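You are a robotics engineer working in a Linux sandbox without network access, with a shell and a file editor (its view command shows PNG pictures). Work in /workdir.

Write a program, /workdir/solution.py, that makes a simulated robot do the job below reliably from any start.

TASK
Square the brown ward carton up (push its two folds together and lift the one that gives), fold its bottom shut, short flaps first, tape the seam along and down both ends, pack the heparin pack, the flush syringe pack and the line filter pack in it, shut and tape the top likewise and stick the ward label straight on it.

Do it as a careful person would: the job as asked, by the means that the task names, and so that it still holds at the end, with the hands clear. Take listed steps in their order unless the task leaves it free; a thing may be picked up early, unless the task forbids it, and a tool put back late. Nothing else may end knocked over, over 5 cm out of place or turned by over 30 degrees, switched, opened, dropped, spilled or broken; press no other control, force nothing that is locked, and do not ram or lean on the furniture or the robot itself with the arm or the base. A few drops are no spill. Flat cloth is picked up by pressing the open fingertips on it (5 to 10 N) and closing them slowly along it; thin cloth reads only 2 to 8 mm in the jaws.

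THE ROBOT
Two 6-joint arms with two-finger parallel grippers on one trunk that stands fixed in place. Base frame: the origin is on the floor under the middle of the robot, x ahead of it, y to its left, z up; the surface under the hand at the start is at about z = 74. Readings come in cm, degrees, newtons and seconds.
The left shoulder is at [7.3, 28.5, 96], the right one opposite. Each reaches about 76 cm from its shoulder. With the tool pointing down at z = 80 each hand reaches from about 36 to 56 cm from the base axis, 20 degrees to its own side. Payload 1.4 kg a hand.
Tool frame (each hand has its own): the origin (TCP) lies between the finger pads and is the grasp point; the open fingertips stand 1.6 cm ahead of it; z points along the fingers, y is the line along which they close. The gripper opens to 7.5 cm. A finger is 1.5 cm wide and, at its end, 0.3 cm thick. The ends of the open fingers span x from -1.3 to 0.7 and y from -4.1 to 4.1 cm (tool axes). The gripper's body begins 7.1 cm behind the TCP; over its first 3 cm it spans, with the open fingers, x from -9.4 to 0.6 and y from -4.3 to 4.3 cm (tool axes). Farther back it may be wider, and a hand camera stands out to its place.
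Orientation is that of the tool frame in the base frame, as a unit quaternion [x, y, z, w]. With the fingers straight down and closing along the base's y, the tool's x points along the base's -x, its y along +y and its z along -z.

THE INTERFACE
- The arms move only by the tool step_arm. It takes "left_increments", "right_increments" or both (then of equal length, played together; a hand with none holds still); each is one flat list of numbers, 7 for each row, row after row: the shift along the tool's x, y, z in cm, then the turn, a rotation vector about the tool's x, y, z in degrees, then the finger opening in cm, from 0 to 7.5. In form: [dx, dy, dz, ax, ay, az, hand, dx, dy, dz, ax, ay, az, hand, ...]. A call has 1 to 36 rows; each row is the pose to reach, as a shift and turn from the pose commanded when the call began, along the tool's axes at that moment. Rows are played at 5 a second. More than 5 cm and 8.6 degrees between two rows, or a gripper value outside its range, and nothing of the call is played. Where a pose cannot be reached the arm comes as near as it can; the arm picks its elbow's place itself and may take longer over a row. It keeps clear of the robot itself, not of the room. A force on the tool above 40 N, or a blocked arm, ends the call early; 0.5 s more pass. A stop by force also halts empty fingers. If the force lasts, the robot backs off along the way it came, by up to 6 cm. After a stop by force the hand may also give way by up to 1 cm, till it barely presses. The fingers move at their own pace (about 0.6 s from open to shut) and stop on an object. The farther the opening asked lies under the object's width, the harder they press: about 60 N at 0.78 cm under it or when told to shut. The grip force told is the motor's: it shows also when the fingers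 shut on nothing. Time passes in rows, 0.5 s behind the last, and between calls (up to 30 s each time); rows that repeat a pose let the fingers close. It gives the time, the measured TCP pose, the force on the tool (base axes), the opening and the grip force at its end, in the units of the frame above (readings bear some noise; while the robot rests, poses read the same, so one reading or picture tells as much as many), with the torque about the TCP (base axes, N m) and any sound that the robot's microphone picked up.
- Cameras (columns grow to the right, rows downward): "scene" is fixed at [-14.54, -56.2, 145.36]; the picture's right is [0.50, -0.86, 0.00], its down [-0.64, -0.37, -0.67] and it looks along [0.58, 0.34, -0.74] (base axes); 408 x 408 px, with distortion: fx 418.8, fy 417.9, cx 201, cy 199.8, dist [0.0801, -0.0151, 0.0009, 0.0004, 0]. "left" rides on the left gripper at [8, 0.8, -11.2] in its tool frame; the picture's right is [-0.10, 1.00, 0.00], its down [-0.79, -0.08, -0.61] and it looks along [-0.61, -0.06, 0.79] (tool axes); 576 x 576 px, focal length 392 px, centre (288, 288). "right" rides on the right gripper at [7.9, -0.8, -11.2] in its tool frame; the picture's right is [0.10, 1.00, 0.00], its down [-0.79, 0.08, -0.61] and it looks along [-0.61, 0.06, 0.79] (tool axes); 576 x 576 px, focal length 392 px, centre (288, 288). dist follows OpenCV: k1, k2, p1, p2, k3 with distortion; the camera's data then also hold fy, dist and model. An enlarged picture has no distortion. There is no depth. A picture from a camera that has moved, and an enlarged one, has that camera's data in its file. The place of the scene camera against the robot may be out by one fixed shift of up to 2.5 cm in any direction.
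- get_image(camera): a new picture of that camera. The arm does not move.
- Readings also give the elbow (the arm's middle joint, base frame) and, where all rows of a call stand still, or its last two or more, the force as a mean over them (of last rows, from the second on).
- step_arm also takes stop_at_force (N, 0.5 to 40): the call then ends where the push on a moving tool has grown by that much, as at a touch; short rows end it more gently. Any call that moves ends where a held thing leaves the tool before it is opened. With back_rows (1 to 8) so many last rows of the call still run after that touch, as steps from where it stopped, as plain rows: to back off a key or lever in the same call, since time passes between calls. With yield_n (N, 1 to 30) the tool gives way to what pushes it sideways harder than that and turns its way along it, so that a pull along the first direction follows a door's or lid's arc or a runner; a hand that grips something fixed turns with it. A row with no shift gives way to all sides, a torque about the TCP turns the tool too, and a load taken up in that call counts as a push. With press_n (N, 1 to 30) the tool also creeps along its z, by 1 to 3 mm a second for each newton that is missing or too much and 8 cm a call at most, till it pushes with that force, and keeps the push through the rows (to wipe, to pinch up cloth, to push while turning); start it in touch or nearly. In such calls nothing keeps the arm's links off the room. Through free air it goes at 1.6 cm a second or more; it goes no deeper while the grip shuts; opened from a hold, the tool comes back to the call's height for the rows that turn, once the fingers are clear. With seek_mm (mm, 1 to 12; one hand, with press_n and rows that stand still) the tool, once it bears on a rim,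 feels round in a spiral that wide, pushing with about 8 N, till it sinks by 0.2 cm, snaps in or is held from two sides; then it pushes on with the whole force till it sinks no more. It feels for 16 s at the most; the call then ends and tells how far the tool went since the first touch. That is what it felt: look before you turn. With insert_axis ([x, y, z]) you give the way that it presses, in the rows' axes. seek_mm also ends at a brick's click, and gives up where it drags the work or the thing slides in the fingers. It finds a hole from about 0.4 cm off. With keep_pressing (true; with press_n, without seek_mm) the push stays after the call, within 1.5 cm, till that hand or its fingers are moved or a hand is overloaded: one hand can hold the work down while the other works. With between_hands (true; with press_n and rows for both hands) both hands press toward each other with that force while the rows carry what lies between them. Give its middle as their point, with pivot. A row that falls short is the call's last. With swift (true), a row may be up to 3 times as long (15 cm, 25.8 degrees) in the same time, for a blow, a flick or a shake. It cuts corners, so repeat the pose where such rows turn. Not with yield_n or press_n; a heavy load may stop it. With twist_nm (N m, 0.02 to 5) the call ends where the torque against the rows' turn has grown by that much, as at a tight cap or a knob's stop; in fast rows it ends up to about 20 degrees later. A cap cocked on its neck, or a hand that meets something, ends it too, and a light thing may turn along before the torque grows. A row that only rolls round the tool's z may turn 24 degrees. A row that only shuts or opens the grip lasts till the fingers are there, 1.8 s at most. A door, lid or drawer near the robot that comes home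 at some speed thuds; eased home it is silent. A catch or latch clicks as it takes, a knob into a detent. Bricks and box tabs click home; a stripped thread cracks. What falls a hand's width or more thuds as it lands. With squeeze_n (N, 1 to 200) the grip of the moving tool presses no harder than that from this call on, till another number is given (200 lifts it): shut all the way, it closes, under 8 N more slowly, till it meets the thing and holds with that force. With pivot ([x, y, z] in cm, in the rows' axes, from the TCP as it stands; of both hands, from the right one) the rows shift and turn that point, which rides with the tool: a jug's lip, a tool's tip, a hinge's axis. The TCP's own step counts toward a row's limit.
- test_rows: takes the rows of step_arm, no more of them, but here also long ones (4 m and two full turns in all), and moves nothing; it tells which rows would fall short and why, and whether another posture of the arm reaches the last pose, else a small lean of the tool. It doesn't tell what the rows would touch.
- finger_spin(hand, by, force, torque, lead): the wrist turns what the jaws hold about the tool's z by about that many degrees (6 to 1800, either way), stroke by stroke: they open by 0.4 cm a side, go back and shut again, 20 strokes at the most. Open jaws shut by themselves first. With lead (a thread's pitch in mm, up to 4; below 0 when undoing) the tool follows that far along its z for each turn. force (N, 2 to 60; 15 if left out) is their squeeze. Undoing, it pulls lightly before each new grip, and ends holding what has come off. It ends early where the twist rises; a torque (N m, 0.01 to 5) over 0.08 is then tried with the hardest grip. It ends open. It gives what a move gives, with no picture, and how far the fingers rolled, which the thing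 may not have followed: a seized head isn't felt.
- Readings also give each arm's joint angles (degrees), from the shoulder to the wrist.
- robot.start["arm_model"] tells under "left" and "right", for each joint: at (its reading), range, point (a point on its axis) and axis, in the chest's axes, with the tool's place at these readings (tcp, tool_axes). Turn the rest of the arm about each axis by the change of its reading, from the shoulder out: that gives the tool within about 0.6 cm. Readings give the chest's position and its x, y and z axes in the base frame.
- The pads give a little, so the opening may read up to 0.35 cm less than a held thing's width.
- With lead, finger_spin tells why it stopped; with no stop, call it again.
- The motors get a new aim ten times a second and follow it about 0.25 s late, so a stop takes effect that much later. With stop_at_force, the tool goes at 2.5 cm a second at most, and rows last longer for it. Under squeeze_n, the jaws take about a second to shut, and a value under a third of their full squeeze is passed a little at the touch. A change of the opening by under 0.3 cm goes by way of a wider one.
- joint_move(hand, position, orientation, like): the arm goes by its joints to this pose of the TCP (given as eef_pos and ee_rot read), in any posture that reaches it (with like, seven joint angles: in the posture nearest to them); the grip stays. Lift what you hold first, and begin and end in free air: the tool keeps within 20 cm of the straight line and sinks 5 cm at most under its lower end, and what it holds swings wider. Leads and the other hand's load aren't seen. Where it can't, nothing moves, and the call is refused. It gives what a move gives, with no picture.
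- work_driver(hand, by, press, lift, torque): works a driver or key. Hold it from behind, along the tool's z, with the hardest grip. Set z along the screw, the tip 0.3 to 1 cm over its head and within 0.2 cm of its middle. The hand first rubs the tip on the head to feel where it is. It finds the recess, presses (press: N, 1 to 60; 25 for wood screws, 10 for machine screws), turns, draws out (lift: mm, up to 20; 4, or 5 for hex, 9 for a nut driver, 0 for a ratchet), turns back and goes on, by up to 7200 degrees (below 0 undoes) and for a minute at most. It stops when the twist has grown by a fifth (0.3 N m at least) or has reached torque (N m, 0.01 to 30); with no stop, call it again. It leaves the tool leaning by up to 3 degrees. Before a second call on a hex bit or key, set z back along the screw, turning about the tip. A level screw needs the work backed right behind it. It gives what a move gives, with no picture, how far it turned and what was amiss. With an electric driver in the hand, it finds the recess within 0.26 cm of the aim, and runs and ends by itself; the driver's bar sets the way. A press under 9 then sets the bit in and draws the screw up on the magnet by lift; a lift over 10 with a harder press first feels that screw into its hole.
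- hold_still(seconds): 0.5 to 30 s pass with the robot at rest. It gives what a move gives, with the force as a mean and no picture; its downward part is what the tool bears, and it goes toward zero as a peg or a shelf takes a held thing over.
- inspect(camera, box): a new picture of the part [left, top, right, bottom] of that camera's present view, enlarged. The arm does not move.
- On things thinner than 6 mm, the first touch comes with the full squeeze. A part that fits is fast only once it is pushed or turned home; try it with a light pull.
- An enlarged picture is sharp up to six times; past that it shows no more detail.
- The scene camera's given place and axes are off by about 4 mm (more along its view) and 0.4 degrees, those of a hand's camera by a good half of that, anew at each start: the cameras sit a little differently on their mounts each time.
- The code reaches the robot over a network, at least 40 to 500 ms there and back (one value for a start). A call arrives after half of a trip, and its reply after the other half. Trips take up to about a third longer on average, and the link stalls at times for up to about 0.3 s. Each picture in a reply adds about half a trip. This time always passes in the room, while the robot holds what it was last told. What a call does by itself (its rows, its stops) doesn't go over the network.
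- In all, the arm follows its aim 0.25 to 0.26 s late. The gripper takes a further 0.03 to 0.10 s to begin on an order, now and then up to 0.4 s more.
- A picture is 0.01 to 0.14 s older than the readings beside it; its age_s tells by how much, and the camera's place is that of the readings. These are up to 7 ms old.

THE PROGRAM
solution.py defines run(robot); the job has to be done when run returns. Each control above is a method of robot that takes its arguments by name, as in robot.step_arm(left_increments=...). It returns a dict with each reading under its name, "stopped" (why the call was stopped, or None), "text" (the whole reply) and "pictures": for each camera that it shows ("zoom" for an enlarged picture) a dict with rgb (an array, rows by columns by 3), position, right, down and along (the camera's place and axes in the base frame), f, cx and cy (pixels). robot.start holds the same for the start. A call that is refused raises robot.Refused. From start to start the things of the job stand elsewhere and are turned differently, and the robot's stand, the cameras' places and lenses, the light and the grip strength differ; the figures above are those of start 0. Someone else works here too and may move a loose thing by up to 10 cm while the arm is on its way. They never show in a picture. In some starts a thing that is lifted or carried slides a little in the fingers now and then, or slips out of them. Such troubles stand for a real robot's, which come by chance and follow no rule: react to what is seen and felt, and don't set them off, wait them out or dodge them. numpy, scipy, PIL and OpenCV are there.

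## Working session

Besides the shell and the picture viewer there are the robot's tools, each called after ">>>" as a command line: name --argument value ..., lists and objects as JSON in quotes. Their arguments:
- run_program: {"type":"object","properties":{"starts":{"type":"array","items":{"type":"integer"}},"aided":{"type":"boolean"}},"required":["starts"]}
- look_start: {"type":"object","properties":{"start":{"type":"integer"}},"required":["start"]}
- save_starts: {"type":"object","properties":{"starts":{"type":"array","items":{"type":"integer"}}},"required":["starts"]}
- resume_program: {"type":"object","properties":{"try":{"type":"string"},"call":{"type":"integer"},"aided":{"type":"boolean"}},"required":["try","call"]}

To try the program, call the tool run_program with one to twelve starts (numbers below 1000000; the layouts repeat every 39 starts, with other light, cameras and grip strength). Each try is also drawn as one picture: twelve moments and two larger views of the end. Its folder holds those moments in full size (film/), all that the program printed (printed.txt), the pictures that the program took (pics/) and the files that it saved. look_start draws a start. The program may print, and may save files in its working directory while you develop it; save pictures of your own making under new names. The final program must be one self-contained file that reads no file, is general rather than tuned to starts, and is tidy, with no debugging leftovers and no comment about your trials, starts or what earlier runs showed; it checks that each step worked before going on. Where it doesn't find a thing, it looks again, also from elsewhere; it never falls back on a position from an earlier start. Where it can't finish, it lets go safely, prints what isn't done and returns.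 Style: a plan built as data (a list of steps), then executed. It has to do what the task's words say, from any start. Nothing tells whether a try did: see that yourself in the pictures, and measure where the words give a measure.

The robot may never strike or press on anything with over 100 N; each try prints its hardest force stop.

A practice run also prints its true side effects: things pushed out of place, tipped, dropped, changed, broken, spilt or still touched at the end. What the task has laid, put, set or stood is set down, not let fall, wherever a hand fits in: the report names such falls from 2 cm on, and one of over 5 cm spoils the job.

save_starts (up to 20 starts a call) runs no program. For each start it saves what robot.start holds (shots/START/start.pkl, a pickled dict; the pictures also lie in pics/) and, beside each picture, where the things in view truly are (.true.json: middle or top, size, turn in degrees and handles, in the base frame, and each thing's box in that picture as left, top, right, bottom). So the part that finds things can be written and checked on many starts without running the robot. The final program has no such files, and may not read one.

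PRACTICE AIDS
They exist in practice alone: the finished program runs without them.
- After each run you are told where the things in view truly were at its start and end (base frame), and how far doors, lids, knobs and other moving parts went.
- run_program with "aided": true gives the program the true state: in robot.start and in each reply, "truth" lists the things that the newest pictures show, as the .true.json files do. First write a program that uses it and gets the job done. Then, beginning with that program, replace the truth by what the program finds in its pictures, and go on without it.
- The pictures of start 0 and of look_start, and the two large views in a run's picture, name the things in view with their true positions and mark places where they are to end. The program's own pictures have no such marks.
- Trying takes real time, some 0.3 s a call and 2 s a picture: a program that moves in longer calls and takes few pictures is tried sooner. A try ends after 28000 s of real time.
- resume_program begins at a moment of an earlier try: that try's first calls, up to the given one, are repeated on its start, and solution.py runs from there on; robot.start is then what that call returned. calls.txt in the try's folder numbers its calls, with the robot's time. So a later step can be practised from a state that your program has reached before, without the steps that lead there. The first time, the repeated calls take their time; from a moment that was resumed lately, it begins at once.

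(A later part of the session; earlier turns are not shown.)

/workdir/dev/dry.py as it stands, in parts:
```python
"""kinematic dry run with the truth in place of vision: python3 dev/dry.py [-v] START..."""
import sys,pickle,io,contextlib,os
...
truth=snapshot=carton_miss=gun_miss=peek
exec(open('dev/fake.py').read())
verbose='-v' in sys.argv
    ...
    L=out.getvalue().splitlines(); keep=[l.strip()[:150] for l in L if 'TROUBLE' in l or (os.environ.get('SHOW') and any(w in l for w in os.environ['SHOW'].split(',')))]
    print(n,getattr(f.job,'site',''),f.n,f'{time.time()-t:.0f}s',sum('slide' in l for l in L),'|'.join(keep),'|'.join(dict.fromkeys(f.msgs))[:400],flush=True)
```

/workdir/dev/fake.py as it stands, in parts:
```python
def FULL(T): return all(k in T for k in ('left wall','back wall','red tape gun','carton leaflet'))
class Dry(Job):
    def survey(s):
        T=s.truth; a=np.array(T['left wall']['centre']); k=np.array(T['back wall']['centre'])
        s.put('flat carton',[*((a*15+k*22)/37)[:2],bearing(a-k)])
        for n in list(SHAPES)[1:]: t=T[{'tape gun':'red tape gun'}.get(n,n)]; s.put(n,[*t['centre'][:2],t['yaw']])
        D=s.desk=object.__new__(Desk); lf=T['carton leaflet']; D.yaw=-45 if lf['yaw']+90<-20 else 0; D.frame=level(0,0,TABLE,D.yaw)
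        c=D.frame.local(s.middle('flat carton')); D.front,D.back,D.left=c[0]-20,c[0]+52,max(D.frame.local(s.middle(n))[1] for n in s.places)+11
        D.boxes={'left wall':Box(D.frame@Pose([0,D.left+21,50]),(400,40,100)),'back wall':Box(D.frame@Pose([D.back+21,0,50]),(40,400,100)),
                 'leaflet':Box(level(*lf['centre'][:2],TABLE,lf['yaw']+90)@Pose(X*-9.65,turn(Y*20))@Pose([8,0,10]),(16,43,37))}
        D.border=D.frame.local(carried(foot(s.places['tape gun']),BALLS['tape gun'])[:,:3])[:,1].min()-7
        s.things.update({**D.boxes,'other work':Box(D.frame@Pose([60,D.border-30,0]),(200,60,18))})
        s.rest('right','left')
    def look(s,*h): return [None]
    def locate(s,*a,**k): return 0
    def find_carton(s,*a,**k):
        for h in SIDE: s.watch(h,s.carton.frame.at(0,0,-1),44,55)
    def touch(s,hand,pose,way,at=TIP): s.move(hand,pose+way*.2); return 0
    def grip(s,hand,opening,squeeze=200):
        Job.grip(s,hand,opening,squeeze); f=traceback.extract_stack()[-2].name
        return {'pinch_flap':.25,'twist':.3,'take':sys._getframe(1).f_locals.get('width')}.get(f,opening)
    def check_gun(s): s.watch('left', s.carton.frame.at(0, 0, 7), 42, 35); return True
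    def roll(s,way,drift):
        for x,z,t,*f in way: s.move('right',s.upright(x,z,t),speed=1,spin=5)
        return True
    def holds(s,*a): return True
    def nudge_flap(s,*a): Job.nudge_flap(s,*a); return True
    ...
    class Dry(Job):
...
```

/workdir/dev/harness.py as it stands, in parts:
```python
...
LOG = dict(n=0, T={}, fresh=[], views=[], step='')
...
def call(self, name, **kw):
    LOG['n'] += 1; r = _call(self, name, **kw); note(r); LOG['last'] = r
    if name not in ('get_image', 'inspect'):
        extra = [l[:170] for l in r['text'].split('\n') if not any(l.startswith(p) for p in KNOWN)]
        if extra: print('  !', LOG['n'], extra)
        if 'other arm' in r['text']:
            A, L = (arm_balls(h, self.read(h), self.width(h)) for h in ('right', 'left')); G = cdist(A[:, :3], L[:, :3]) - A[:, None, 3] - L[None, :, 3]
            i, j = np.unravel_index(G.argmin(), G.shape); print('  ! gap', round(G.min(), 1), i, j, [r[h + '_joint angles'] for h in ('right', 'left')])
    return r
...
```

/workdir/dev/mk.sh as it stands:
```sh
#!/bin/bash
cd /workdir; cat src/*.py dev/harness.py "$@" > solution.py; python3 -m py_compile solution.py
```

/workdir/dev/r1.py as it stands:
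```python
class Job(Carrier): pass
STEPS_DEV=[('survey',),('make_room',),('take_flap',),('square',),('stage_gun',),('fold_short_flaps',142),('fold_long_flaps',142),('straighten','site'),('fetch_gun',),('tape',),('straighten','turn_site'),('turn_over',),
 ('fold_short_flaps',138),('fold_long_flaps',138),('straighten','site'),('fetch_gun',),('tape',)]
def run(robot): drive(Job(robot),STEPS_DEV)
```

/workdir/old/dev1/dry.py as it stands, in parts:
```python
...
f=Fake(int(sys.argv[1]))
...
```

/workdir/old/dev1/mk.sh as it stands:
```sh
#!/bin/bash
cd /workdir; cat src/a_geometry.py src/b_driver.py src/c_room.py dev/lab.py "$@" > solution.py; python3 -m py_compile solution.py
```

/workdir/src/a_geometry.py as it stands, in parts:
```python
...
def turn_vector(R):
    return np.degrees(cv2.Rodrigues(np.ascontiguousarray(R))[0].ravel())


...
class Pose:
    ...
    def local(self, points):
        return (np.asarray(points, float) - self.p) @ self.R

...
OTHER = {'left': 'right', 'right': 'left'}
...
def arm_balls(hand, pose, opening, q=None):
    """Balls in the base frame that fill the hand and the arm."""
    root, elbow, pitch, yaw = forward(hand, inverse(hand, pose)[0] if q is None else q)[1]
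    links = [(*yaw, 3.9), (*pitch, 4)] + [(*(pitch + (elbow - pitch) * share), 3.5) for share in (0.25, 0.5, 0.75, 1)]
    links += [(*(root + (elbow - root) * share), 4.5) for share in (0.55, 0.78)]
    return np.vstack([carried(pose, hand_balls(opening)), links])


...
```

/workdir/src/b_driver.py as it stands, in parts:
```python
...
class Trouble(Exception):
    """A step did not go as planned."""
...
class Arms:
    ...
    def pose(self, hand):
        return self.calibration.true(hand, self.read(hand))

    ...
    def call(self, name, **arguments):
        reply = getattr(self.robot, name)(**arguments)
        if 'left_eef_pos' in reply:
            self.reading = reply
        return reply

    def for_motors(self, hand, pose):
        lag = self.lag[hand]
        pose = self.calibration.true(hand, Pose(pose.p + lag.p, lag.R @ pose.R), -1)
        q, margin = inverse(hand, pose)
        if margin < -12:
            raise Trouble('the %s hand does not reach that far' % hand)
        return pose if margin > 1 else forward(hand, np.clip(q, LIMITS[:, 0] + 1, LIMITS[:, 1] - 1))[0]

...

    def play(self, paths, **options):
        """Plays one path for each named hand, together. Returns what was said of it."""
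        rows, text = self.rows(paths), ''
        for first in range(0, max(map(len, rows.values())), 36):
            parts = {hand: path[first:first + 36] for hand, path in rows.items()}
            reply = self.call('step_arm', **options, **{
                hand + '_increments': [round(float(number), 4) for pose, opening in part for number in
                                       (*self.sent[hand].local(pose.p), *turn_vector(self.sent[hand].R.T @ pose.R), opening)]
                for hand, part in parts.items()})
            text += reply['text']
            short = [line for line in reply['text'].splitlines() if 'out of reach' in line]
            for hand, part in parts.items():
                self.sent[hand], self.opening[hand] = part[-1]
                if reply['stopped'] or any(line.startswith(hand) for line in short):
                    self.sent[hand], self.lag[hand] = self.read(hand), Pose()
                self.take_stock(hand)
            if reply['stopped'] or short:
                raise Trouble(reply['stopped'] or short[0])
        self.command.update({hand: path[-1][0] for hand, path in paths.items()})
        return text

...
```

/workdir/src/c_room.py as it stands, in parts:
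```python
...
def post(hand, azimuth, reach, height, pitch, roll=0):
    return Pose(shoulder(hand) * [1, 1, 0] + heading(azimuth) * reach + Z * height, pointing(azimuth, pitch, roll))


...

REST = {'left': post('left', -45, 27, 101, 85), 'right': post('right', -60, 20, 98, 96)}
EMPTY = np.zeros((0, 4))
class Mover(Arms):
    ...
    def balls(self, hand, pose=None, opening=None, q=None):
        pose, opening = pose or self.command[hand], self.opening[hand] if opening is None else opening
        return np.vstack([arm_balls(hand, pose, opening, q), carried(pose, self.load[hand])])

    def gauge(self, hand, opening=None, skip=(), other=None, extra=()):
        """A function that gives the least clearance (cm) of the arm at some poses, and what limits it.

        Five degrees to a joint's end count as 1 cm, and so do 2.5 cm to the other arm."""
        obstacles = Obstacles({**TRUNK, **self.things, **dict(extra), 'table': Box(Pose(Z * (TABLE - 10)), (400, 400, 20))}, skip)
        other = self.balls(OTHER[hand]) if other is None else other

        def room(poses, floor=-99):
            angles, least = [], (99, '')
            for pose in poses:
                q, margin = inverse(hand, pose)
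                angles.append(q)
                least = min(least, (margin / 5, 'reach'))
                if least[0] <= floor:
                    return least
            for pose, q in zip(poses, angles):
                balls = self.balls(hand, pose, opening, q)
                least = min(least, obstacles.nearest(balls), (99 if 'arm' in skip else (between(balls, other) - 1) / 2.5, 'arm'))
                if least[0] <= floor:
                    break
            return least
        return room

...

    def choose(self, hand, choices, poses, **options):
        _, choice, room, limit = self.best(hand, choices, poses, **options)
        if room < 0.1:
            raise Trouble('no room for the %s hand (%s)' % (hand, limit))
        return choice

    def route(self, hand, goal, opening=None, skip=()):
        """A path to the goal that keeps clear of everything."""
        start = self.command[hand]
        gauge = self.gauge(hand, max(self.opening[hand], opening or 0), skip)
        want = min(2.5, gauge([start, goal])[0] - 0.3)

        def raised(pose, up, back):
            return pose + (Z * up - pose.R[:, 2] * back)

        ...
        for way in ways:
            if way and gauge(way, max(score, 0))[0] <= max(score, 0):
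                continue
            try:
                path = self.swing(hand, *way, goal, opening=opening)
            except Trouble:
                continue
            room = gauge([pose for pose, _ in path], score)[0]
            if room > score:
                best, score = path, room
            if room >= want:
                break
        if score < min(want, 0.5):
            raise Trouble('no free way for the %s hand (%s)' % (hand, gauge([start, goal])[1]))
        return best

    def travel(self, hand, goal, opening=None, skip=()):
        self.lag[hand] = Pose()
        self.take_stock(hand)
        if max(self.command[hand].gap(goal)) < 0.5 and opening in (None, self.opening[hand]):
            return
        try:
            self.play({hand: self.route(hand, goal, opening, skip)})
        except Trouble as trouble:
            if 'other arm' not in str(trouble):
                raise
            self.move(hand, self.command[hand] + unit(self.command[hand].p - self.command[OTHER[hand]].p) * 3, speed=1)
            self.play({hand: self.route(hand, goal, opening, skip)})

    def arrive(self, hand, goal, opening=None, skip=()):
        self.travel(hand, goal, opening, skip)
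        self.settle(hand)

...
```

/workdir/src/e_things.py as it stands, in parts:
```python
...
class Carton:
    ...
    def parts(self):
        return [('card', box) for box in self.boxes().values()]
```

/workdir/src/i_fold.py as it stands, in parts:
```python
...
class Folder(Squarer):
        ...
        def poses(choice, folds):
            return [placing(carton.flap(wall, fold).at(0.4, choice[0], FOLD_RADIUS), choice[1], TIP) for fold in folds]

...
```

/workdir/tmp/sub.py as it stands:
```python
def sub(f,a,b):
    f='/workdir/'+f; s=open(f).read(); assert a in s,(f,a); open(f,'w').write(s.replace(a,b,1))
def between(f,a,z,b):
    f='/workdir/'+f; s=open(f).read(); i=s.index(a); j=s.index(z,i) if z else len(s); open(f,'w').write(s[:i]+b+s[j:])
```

```bash
cd /workdir && cat > tmp/e1.py <<'EOF'
from sub import *
sub('src/b_driver.py','''    def play(self, paths, **options):''','''    def increments(self, hand, rows):
        sent = self.sent[hand]
        return [round(float(number), 4) for pose, opening in rows for number in (*sent.local(pose.p), *turn_vector(sent.R.T @ pose.R), opening)]

    def play(self, paths, **options):''')
between('src/b_driver.py',"            reply = self.call('step_arm'","            text += reply","""            reply = self.call('step_arm', **options, **{hand + '_increments': self.increments(hand, part) for hand, part in parts.items()})
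""")
sub('src/c_room.py',"REST = {'left': post('left', -45, 27, 101, 85)","REST = {'left': post('left', -38, 20, 98, 96)")
sub('src/c_room.py',"other=None, extra=()):","other=None, extra=(), apart=1):")
sub('src/c_room.py',"(between(balls, other) - 1) / 2.5","(between(balls, other) - apart) / 2.5")
sub('src/c_room.py',"and so do 2.5 cm to the other arm.","and so do 2.5 cm to the other arm beyond what they are to keep apart.")
between('src/c_room.py',"    def choose(","    def route(",'''    def too_close(self, hand, poses, opening):
        """Asks the robot about poses near the other arm. If it refuses them, returns the gap that they leave."""
        opening, other = self.opening[hand] if opening is None else opening, self.balls(OTHER[hand])
        gaps = [between(arm_balls(hand, pose, opening), other) for pose in poses]
        rows = [(self.for_motors(hand, pose), opening) for pose, gap in zip(poses, gaps) if gap < 9]
        if rows and 'other arm' in self.call('test_rows', **{hand + '_increments': self.increments(hand, rows[::1 + len(rows) // 36])})['text']:
            return max(min(gaps), 0.1)
        return None

    def choose(self, hand, choices, poses, **options):
        apart = 1
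        for _ in range(6):
            _, choice, room, limit = self.best(hand, choices, poses, apart=apart, **options)
            if room < 0.1:
                break
            refused = 'other' not in options and 'arm' not in options.get('skip', ()) and self.too_close(hand, poses(choice), options.get('opening'))
            if not refused:
                return choice
            apart = refused + 0.5
        raise Trouble('no room for the %s hand (%s)' % (hand, limit))

''')
sub('src/c_room.py',"""            if room > score:
                best, score = path, room
            if room >= want:
                break
""","""            if room > max(score, min(want, 0.5) - 1e-6) and not self.too_close(hand, [pose for pose, _ in path], opening):
                best, score = path, room
            if score >= want:
                break
""")
sub('src/c_room.py',"        if score < min(want, 0.5):\n","        if best is None:\n")
between('src/c_room.py',"        try:\n            self.play({hand: self.route","    def arrive","        self.play({hand: self.route(hand, goal, opening, skip)})\n\n")
sub('dev/fake.py',"class Dry(Job):\n    def survey","Fake.test_rows=lambda s,**k:(setattr(s,'tests',getattr(s,'tests',0)+1),{'text':''})[1]\nclass Dry(Job):\n    def survey")
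sub('dev/dry.py',"f.n,f'{time","f.n,getattr(f,'tests',0),f'{time")
sub('dev/harness.py',"    if name not in ('get_image', 'inspect'):","    if name == 'test_rows':\n        if 'other arm' in r['text']: print('  ? refused', LOG['n'], [f.name for f in traceback.extract_stack()][-5:-2])\n    elif name not in ('get_image', 'inspect'):")
EOF
PYTHONPATH=tmp python3 tmp/e1.py && dev/mk.sh dev/r1.py && timeout 550 python3 dev/dry.py 27 2 4 8 && dev/resume.sh runs/062_start22 5 dev/r1.py
```

```text
27 [ 41. -24. 124.] 290 9 40s 0  tape:1817 r arm -1.6|tape:1817 r arm -1.8
2 [ 41. -24. 124.] 297 9 34s 1  tape:1817 r arm -1.6|tape:1817 r arm -1.8
4 [ 38. -18. 124.] 303 10 36s 2  take:1649 r crossbar -1.7|turn_gun:1694 r crossbar -1.7|tape:1817 r arm -0.2|roll:25 r arm -0.1|roll:25 r arm -0.0|tape:1817 r arm -1.4
8 [ 39.5 -22.5 124. ] 307 9 31s 3  square:1479 l reach -0.1|take:1649 r crossbar -1.7|turn_gun:1694 r crossbar -1.2|tape:1817 r arm -1.4|tape:1817 r arm -1.6
call 83
```

>>> resume_program --try "062_start22" --call 83 --aided true

```text
start 22: the program ran to its end; ended at 395 s after 107 calls; force stops 0; side effects: none; picture: runs/065_start22/film.png
truly, at the start (base frame, cm): brown ward carton middle [51.3, -27.7, 74.2], turned -133.0 degrees; heparin pack middle [60.4, -4.8, 76.1], turned -135.0 degrees; brown ward carton inside top [47.9, -24.5, 81.8], turned -133.0 degrees; flush syringe pack middle [67.6, -9.9, 75.8], turned -116.0 degrees; line filter pack middle [73.7, -28.7, 76.0], turned 63.0 degrees; ward label middle [79.2, -13.8, 81.5], turned -128.0 degrees; brown ward carton back bottom flap middle [34.4, -32.4, 75.1], turned to 0.0 degrees (shut 90.0, open 0.0); brown ward carton back wall middle [41.1, -38.7, 75.1],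 turned to 178.0 degrees (shut 90.0, open 0.0); brown ward carton front bottom flap middle [44.6, -21.5, 74.2], turned to 0.0 degrees (shut 90.0, open 0.0); brown ward carton left bottom flap middle [47.3, -19.2, 74.8], turned to 0.0 degrees (shut 90.0, open 0.0); red tape gun middle [26.2, -54.9, 76.9], turned -41.0 degrees; brown ward carton back top flap middle [47.7, -44.9, 75.1], turned to 0.0 degrees (shut 90.0, open 0.0); brown ward carton left wall middle [53.7, -25.2, 74.8], turned to 2.0 degrees (shut 90.0, open 0.0); brown ward carton front top flap middle [58.0, -34.0, 74.2], turned to 0.0 degrees (shut 90.0, open 0.0); brown ward carton left top flap middle [60.1, -31.1, 74.8], turned to 0.0 degrees (shut 90.0, open 0.0)
truly, at the end (base frame, cm): brown ward carton middle [49.8, -15.7, 74.2], turned -65.0 degrees; heparin pack middle [66.7, 2.0, 76.1], turned -133.0 degrees; brown ward carton inside top [45.5, -17.7, 81.8], turned -65.0 degrees; flush syringe pack middle [69.7, -7.9, 75.8], turned -115.0 degrees; line filter pack middle [73.7, -28.7, 76.0], turned 63.0 degrees; ward label middle [79.2, -13.8, 81.5], turned -128.0 degrees; brown ward carton back bottom flap middle [41.8, -20.1, 90.0], turned to -6.7 degrees (shut 90.0, open 0.0); brown ward carton left wall middle [45.2, -5.8, 81.9], turned to 87.5 degrees (shut 90.0, open 0.0); brown ward carton left bottom flap middle [41.5, -11.6, 81.7], turned to 76.4 degrees (shut 90.0, open 0.0); brown ward carton back wall middle [50.0, -16.3, 89.5], turned to 92.5 degrees (shut 90.0, open 0.0); brown ward carton left top flap middle [51.6, -0.4, 82.0], turned to -36.1 degrees (shut 90.0, open 0.0); brown ward carton right bottom flap middle [47.2, -25.7, 82.0], turned to 65.4 degrees (shut 90.0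, open 0.0); red tape gun middle [32.5, -48.6, 76.9], turned 8.0 degrees; brown ward carton front bottom flap middle [41.5, -19.5, 74.2], turned to 0.7 degrees (shut 90.0, open 0.0); brown ward carton back top flap middle [58.3, -12.5, 89.6], turned to -0.5 degrees (shut 90.0, open 0.0); brown ward carton right wall middle [54.6, -26.1, 81.9], turned to 87.5 degrees (shut 90.0, open 0.0)
truly, parts that move: brown ward carton back bottom flap turns from 90 (shut) to 0 (open) degrees: 0 at the start, -21.5 to 0 on the way, -6.7 at the end; brown ward carton back wall turns from 90 (shut) to 0 (open) degrees: 178 at the start, 84.2 to 178 on the way, 92.5 at the end; brown ward carton front bottom flap turns from 90 (shut) to 0 (open) degrees: 0 at the start, -2 to 0.7 on the way, 0.7 at the end; brown ward carton left bottom flap turns from 90 (shut) to 0 (open) degrees: 0 at the start, -23.4 to 136 on the way, 76.4 at the end; brown ward carton back top flap turns from 90 (shut) to 0 (open) degrees: 0 at the start, -0.5 to 4.4 on the way, -0.5 at the end; brown ward carton left wall turns from 90 (shut) to 0 (open) degrees: 2 at the start, 2 to 95.8 on the way, 87.5 at the end; brown ward carton front top flap turns from 90 (shut) to 0 (open) degrees: 0 at the start, -1.8 to 17.3 on the way, 17.3 at the end; brown ward carton left top flap turns from 90 (shut) to 0 (open) degrees: 0 at the start, -36.3 to 0.3 on the way, -36.1 at the end
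] [38.0, -31.5, 86.9] -60.0 90 bbf=-1 fbf=-1 ftf=1 lbf=25 lw=87 rbf=93 rw=87
   carton [ 44.1 -28.1 119.6  -3.5  24.1  -1.5  81.5  -1.5] 236 0.91 ('miss', array([-0.5, -0.3,  0.2]), 'lbf=21 lw=87 rbf=68 rw=87')
   backs [-0.37  0.83 -0.42] [-0.31 -0.54 -0.78]
#150 at 48 [-3.96 -0.04  4.06] l[38.9, -17.6, 86.9] r[49.9, -37.0, 86.9] b[51.3, -23.9, 86.9] [37.5, -30.8, 86.9] -60.0 90 bbf=-1 fbf=-1 ftf=1 lbf=51 lw=87 rbf=68 rw=87
#152 bent near 0 [-0.67 -0.23 -0.71] [ 0.41  0.67 -0.61] l[38.9, -17.6, 86.9] r[49.9, -37.1, 86.9] b[51.3, -23.9, 86.9] [37.6, -30.9, 86.9] -60.0 90 bbf=-1 fbf=-2 ftf=1 lbf=128 lw=87 rbf=68 rw=87
   carton [ 44.  -27.6 119.9  -2.8  65.1  -0.8  80.1  -1.8] 205 0.92 ('miss', array([-0.4, -0.3,  0.5]), 'lbf=68 lw=87 rbf=68 rw=87')
#162 bent near 0 [-0.01 -0.09 -1.  ] [ 0.94  0.34 -0.04] l[37.9, -15.4, 86.9] r[48.2, -35.2, 86.9] b[50.0, -22.1, 86.9] [36.0, -28.5, 86.9] -63.0 90 bbf=-1 fbf=-1 ftf=1 lbf=136 lw=87 rbf=68 rw=87
   carton [ 42.8 -25.6 116.7  -2.8  77.5  -0.5  79.7  -1.5] 214 0.91 ('miss', array([-0.4, -0.3,  0.1]), 'lbf=78 lw=87 rbf=64 rw=87')
== 5 fold_short_flaps #167 202s 
#173 pinched outer [0.  9.3 5.8] [-0.   -0.97 -0.26] l[38.3, -15.2, 86.9] r[48.3, -35.2, 86.9] b[50.3, -22.1, 86.9] [36.3, -28.3, 86.9] -63.0 90 bbf=-1 fbf=-1 ftf=1 lbf=78 lw=87 rbf=64 rw=87
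#175 twisted 98 l[48.5, -9.7, 82.9] r[59.9, -28.9, 82.0] b[54.4, -19.4, 90.1] [53.9, -19.2, 74.8] -59.0 3 bbf=-5 fbf=-1 lbf=76 ltf=-36 lw=91 rbf=65 rtf=-1 rw=91
   carton [ 49.  -18.2  91.8  -3.5  77.6  -0.2  79.1  46.3] 93 0.36 ('miss', array([ -0.9,  -2.2, -23. ]), 'bbf=-7 lbf=76 ltf=-36 lw=88 rbf=65 rw=88')
   carton [ 47.2 -16.1 134.2  -7.1  76.   -1.9  80.5  -0.8] 113 0.41 ('miss', array([-2.7, -0.1, 19.3]), 'bbf=-7 lbf=76 ltf=-36 lw=88 rbf=65 rw=88')
   carton [ 49.4 -17.2  90.4   2.6  74.4   0.5  79.9  50.8] 227 0.41 ('miss', array([ -0.5,  -1.2, -24.4]), 'bbf=-7 lbf=76 ltf=-36 lw=88 rbf=65 rw=88')
   carton [ 47.5 -16.1 134.7  -7.2  76.7  -3.2  80.5  -0.5] 227 0.41 ('miss', array([-2.4, -0.2, 19.8]), 'bbf=-7 lbf=76 ltf=-36 lw=88 rbf=65 rw=88')
   carton [ 49.  -15.4 128.4  -3.4  76.7  -8.9  78.6  45.5] 162 0.29 ('miss', array([-0.9,  0.5, 13.6]), 'bbf=-7 lbf=76 ltf=-36 lw=88 rbf=65 rw=88')
   carton [ 47.7 -16.2 135.4  -6.7  76.8  -5.   80.4  -1.2] 184 0.35 ('miss', array([-2.2, -0.2, 20.5]), 'bbf=-7 lbf=76 ltf=-36 lw=88 rbf=65 rw=88')
TROUBLE 190 fold_long_flaps the carton is not standing where it was ['fold_long_flaps:1592', 'twist:1534', 'find_carton:1177']
```

```bash
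cd /workdir && head -24 runs/065_start22/printed.txt | cut -c1-230
```

```text
#88 pinched far [ 0. -2.  6.] [ 0.    0.34 -0.94] l[35.6, -14.4, 86.9] r[49.4, -32.0, 86.9] b[49.0, -19.1, 86.9] [36.0, -27.3, 86.9] -52.0 90 ftf=1 lbf=-23 lw=84 rbf=-1 rtf=1 rw=84
#90 twisted 53 l[35.2, -13.8, 86.9] r[49.0, -31.5, 86.9] b[48.6, -18.5, 86.9] [35.6, -26.8, 86.9] -52.0 90 bbf=-4 btf=1 ftf=1 lbf=-23 lw=84 rbf=52 rtf=1 rw=84
   carton [ 41.9 -22.9 128.9  -4.7 -23.4   0.5  25.   -1.1] 204 0.94 ('miss', array([-0.4, -0.2,  0.1]), 'lbf=-23 lw=84 rbf=25 rw=84')
#103 pinched near [0. 0. 6.] [ 0.   -0.34 -0.94] l[35.1, -13.8, 86.9] r[49.5, -31.0, 87.3] b[48.7, -18.2, 87.1] [35.9, -26.7, 87.1] -50.0 90 bbf=-2 btf=1 ftf=1 lbf=-23 lw=84 rbf=25 rw=84
#105 twisted 51 l[35.5, -13.9, 86.9] r[49.4, -31.4, 87.0] b[48.8, -18.3, 86.9] [36.1, -27.0, 86.9] -51.0 90 bbf=-2 btf=3 fbf=-2 ftf=1 lbf=53 lw=85 rbf=25 rw=85
   carton [ 42.  -22.9 129.1  -6.2  26.9  -1.   24.5  -1. ] 191 0.89 ('miss', array([-0.6, -0.2, -1. ]), 'lbf=26 lw=84 rbf=25 rw=84')
   carton [ 42.4 -23.1 130.5  -5.6 -22.7  -0.7  25.2  -2.6] 165 0.77 ('miss', array([-0.2, -0.4,  0.4]), 'lbf=26 lw=84 rbf=25 rw=84')
   backs [-0.91 -0.01 -0.42] [ 0.42  0.   -0.91]
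#119 at 61 [-3.59  0.42  3.55] l[35.0, -13.6, 86.9] r[49.6, -30.6, 86.9] b[48.6, -17.8, 86.9] [35.9, -26.4, 86.9] -49.0 90 bbf=-5 btf=1 fbf=-2 ftf=1 lbf=26 lw=83 rbf=51 rw=83
#121 bent far 0 [-0.11 -0.23 -0.97] [-0.9   0.44 -0.  ] l[35.8, -13.0, 86.9] r[49.9, -30.4, 86.9] b[49.1, -17.2, 86.9] [36.6, -26.2, 86.9] -51.0 90 bbf=-2 btf=4 fbf=-1 ftf=-2 lbf=26 lw=86 rbf=66 rw=86
   carton [ 41.2 -23.4 124.3  -4.8  28.4  -1.7  77.9  -2.3] 211 0.77 ('miss', array([-0.4, -0.3, -0.7]), 'lbf=26 lw=87 rbf=35 rw=87')
   carton [ 41.2 -23.4 124.7  -2.9  25.3  -1.   28.2  -2.6] 205 0.88 ('miss', array([-0.4, -0.2, -0.3]), 'lbf=26 lw=87 rbf=35 rw=87')
   carton [ 41.2 -23.4 124.8  -3.1  25.3  -1.2  35.5  -2.3] 218 0.91 ('miss', array([-0.4, -0.2, -0.2]), 'lbf=26 lw=87 rbf=35 rw=87')
   carton [ 41.2 -23.4 124.8  -3.1  25.2  -1.3  53.2  -2.3] 217 0.86 ('miss', array([-0.4, -0.2, -0.1]), 'lbf=26 lw=87 rbf=35 rw=87')
   carton [ 41.2 -23.3 124.8  -3.   25.5  -1.6  67.2  -2.4] 219 0.85 ('miss', array([-0.4, -0.2, -0.2]), 'lbf=26 lw=87 rbf=35 rw=87')
   backs [-0.91 -0.02 -0.42] [ 0.42  0.01 -0.91]
#135 at 67 [-4.43  0.06  2.77] l[35.0, -13.6, 86.9] r[47.8, -31.9, 86.9] b[48.1, -18.9, 86.9] [34.7, -26.6, 86.9] -55.0 90 bbf=-5 fbf=-1 ftf=1 lbf=26 lw=85 rbf=64 rw=85
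#137 bent far 0 [ 0.1  -0.24 -0.97] [-0.78  0.59 -0.22] l[39.2, -18.2, 86.9] r[50.5, -37.6, 86.9] b[51.6, -24.3, 86.9] [38.0, -31.5, 86.9] -60.0 90 bbf=-1 fbf=-1 ftf=1 lbf=25 lw=87 rbf=93 rw=87
   carton [ 44.1 -28.1 119.6  -3.5  24.1  -1.5  81.5  -1.5] 236 0.91 ('miss', array([-0.5, -0.3,  0.2]), 'lbf=21 lw=87 rbf=68 rw=87')
   backs [-0.37  0.83 -0.42] [-0.31 -0.54 -0.78]
#150 at 48 [-3.96 -0.04  4.06] l[38.9, -17.6, 86.9] r[49.9, -37.0, 86.9] b[51.3, -23.9, 86.9] [37.5, -30.8, 86.9] -60.0 90 bbf=-1 fbf=-1 ftf=1 lbf=51 lw=87 rbf=68 rw=87
#152 bent near 0 [-0.67 -0.23 -0.71] [ 0.41  0.67 -0.61] l[38.9, -17.6, 86.9] r[49.9, -37.1, 86.9] b[51.3, -23.9, 86.9] [37.6, -30.9, 86.9] -60.0 90 bbf=-1 fbf=-2 ftf=1 lbf=128 lw=87 rbf=68 rw=87
   carton [ 44.  -27.6 119.9  -2.8  65.1  -0.8  80.1  -1.8] 205 0.92 ('miss', array([-0.4, -0.3,  0.5]), 'lbf=68 lw=87 rbf=68 rw=87')
#162 bent near 0 [-0.01 -0.09 -1.  ] [ 0.94  0.34 -0.04] l[37.9, -15.4, 86.9] r[48.2, -35.2, 86.9] b[50.0, -22.1, 86.9] [36.0, -28.5, 86.9] -63.0 90 bbf=-1 fbf=-1 ftf=1 lbf=136 lw=87 rbf=68 rw=87
```

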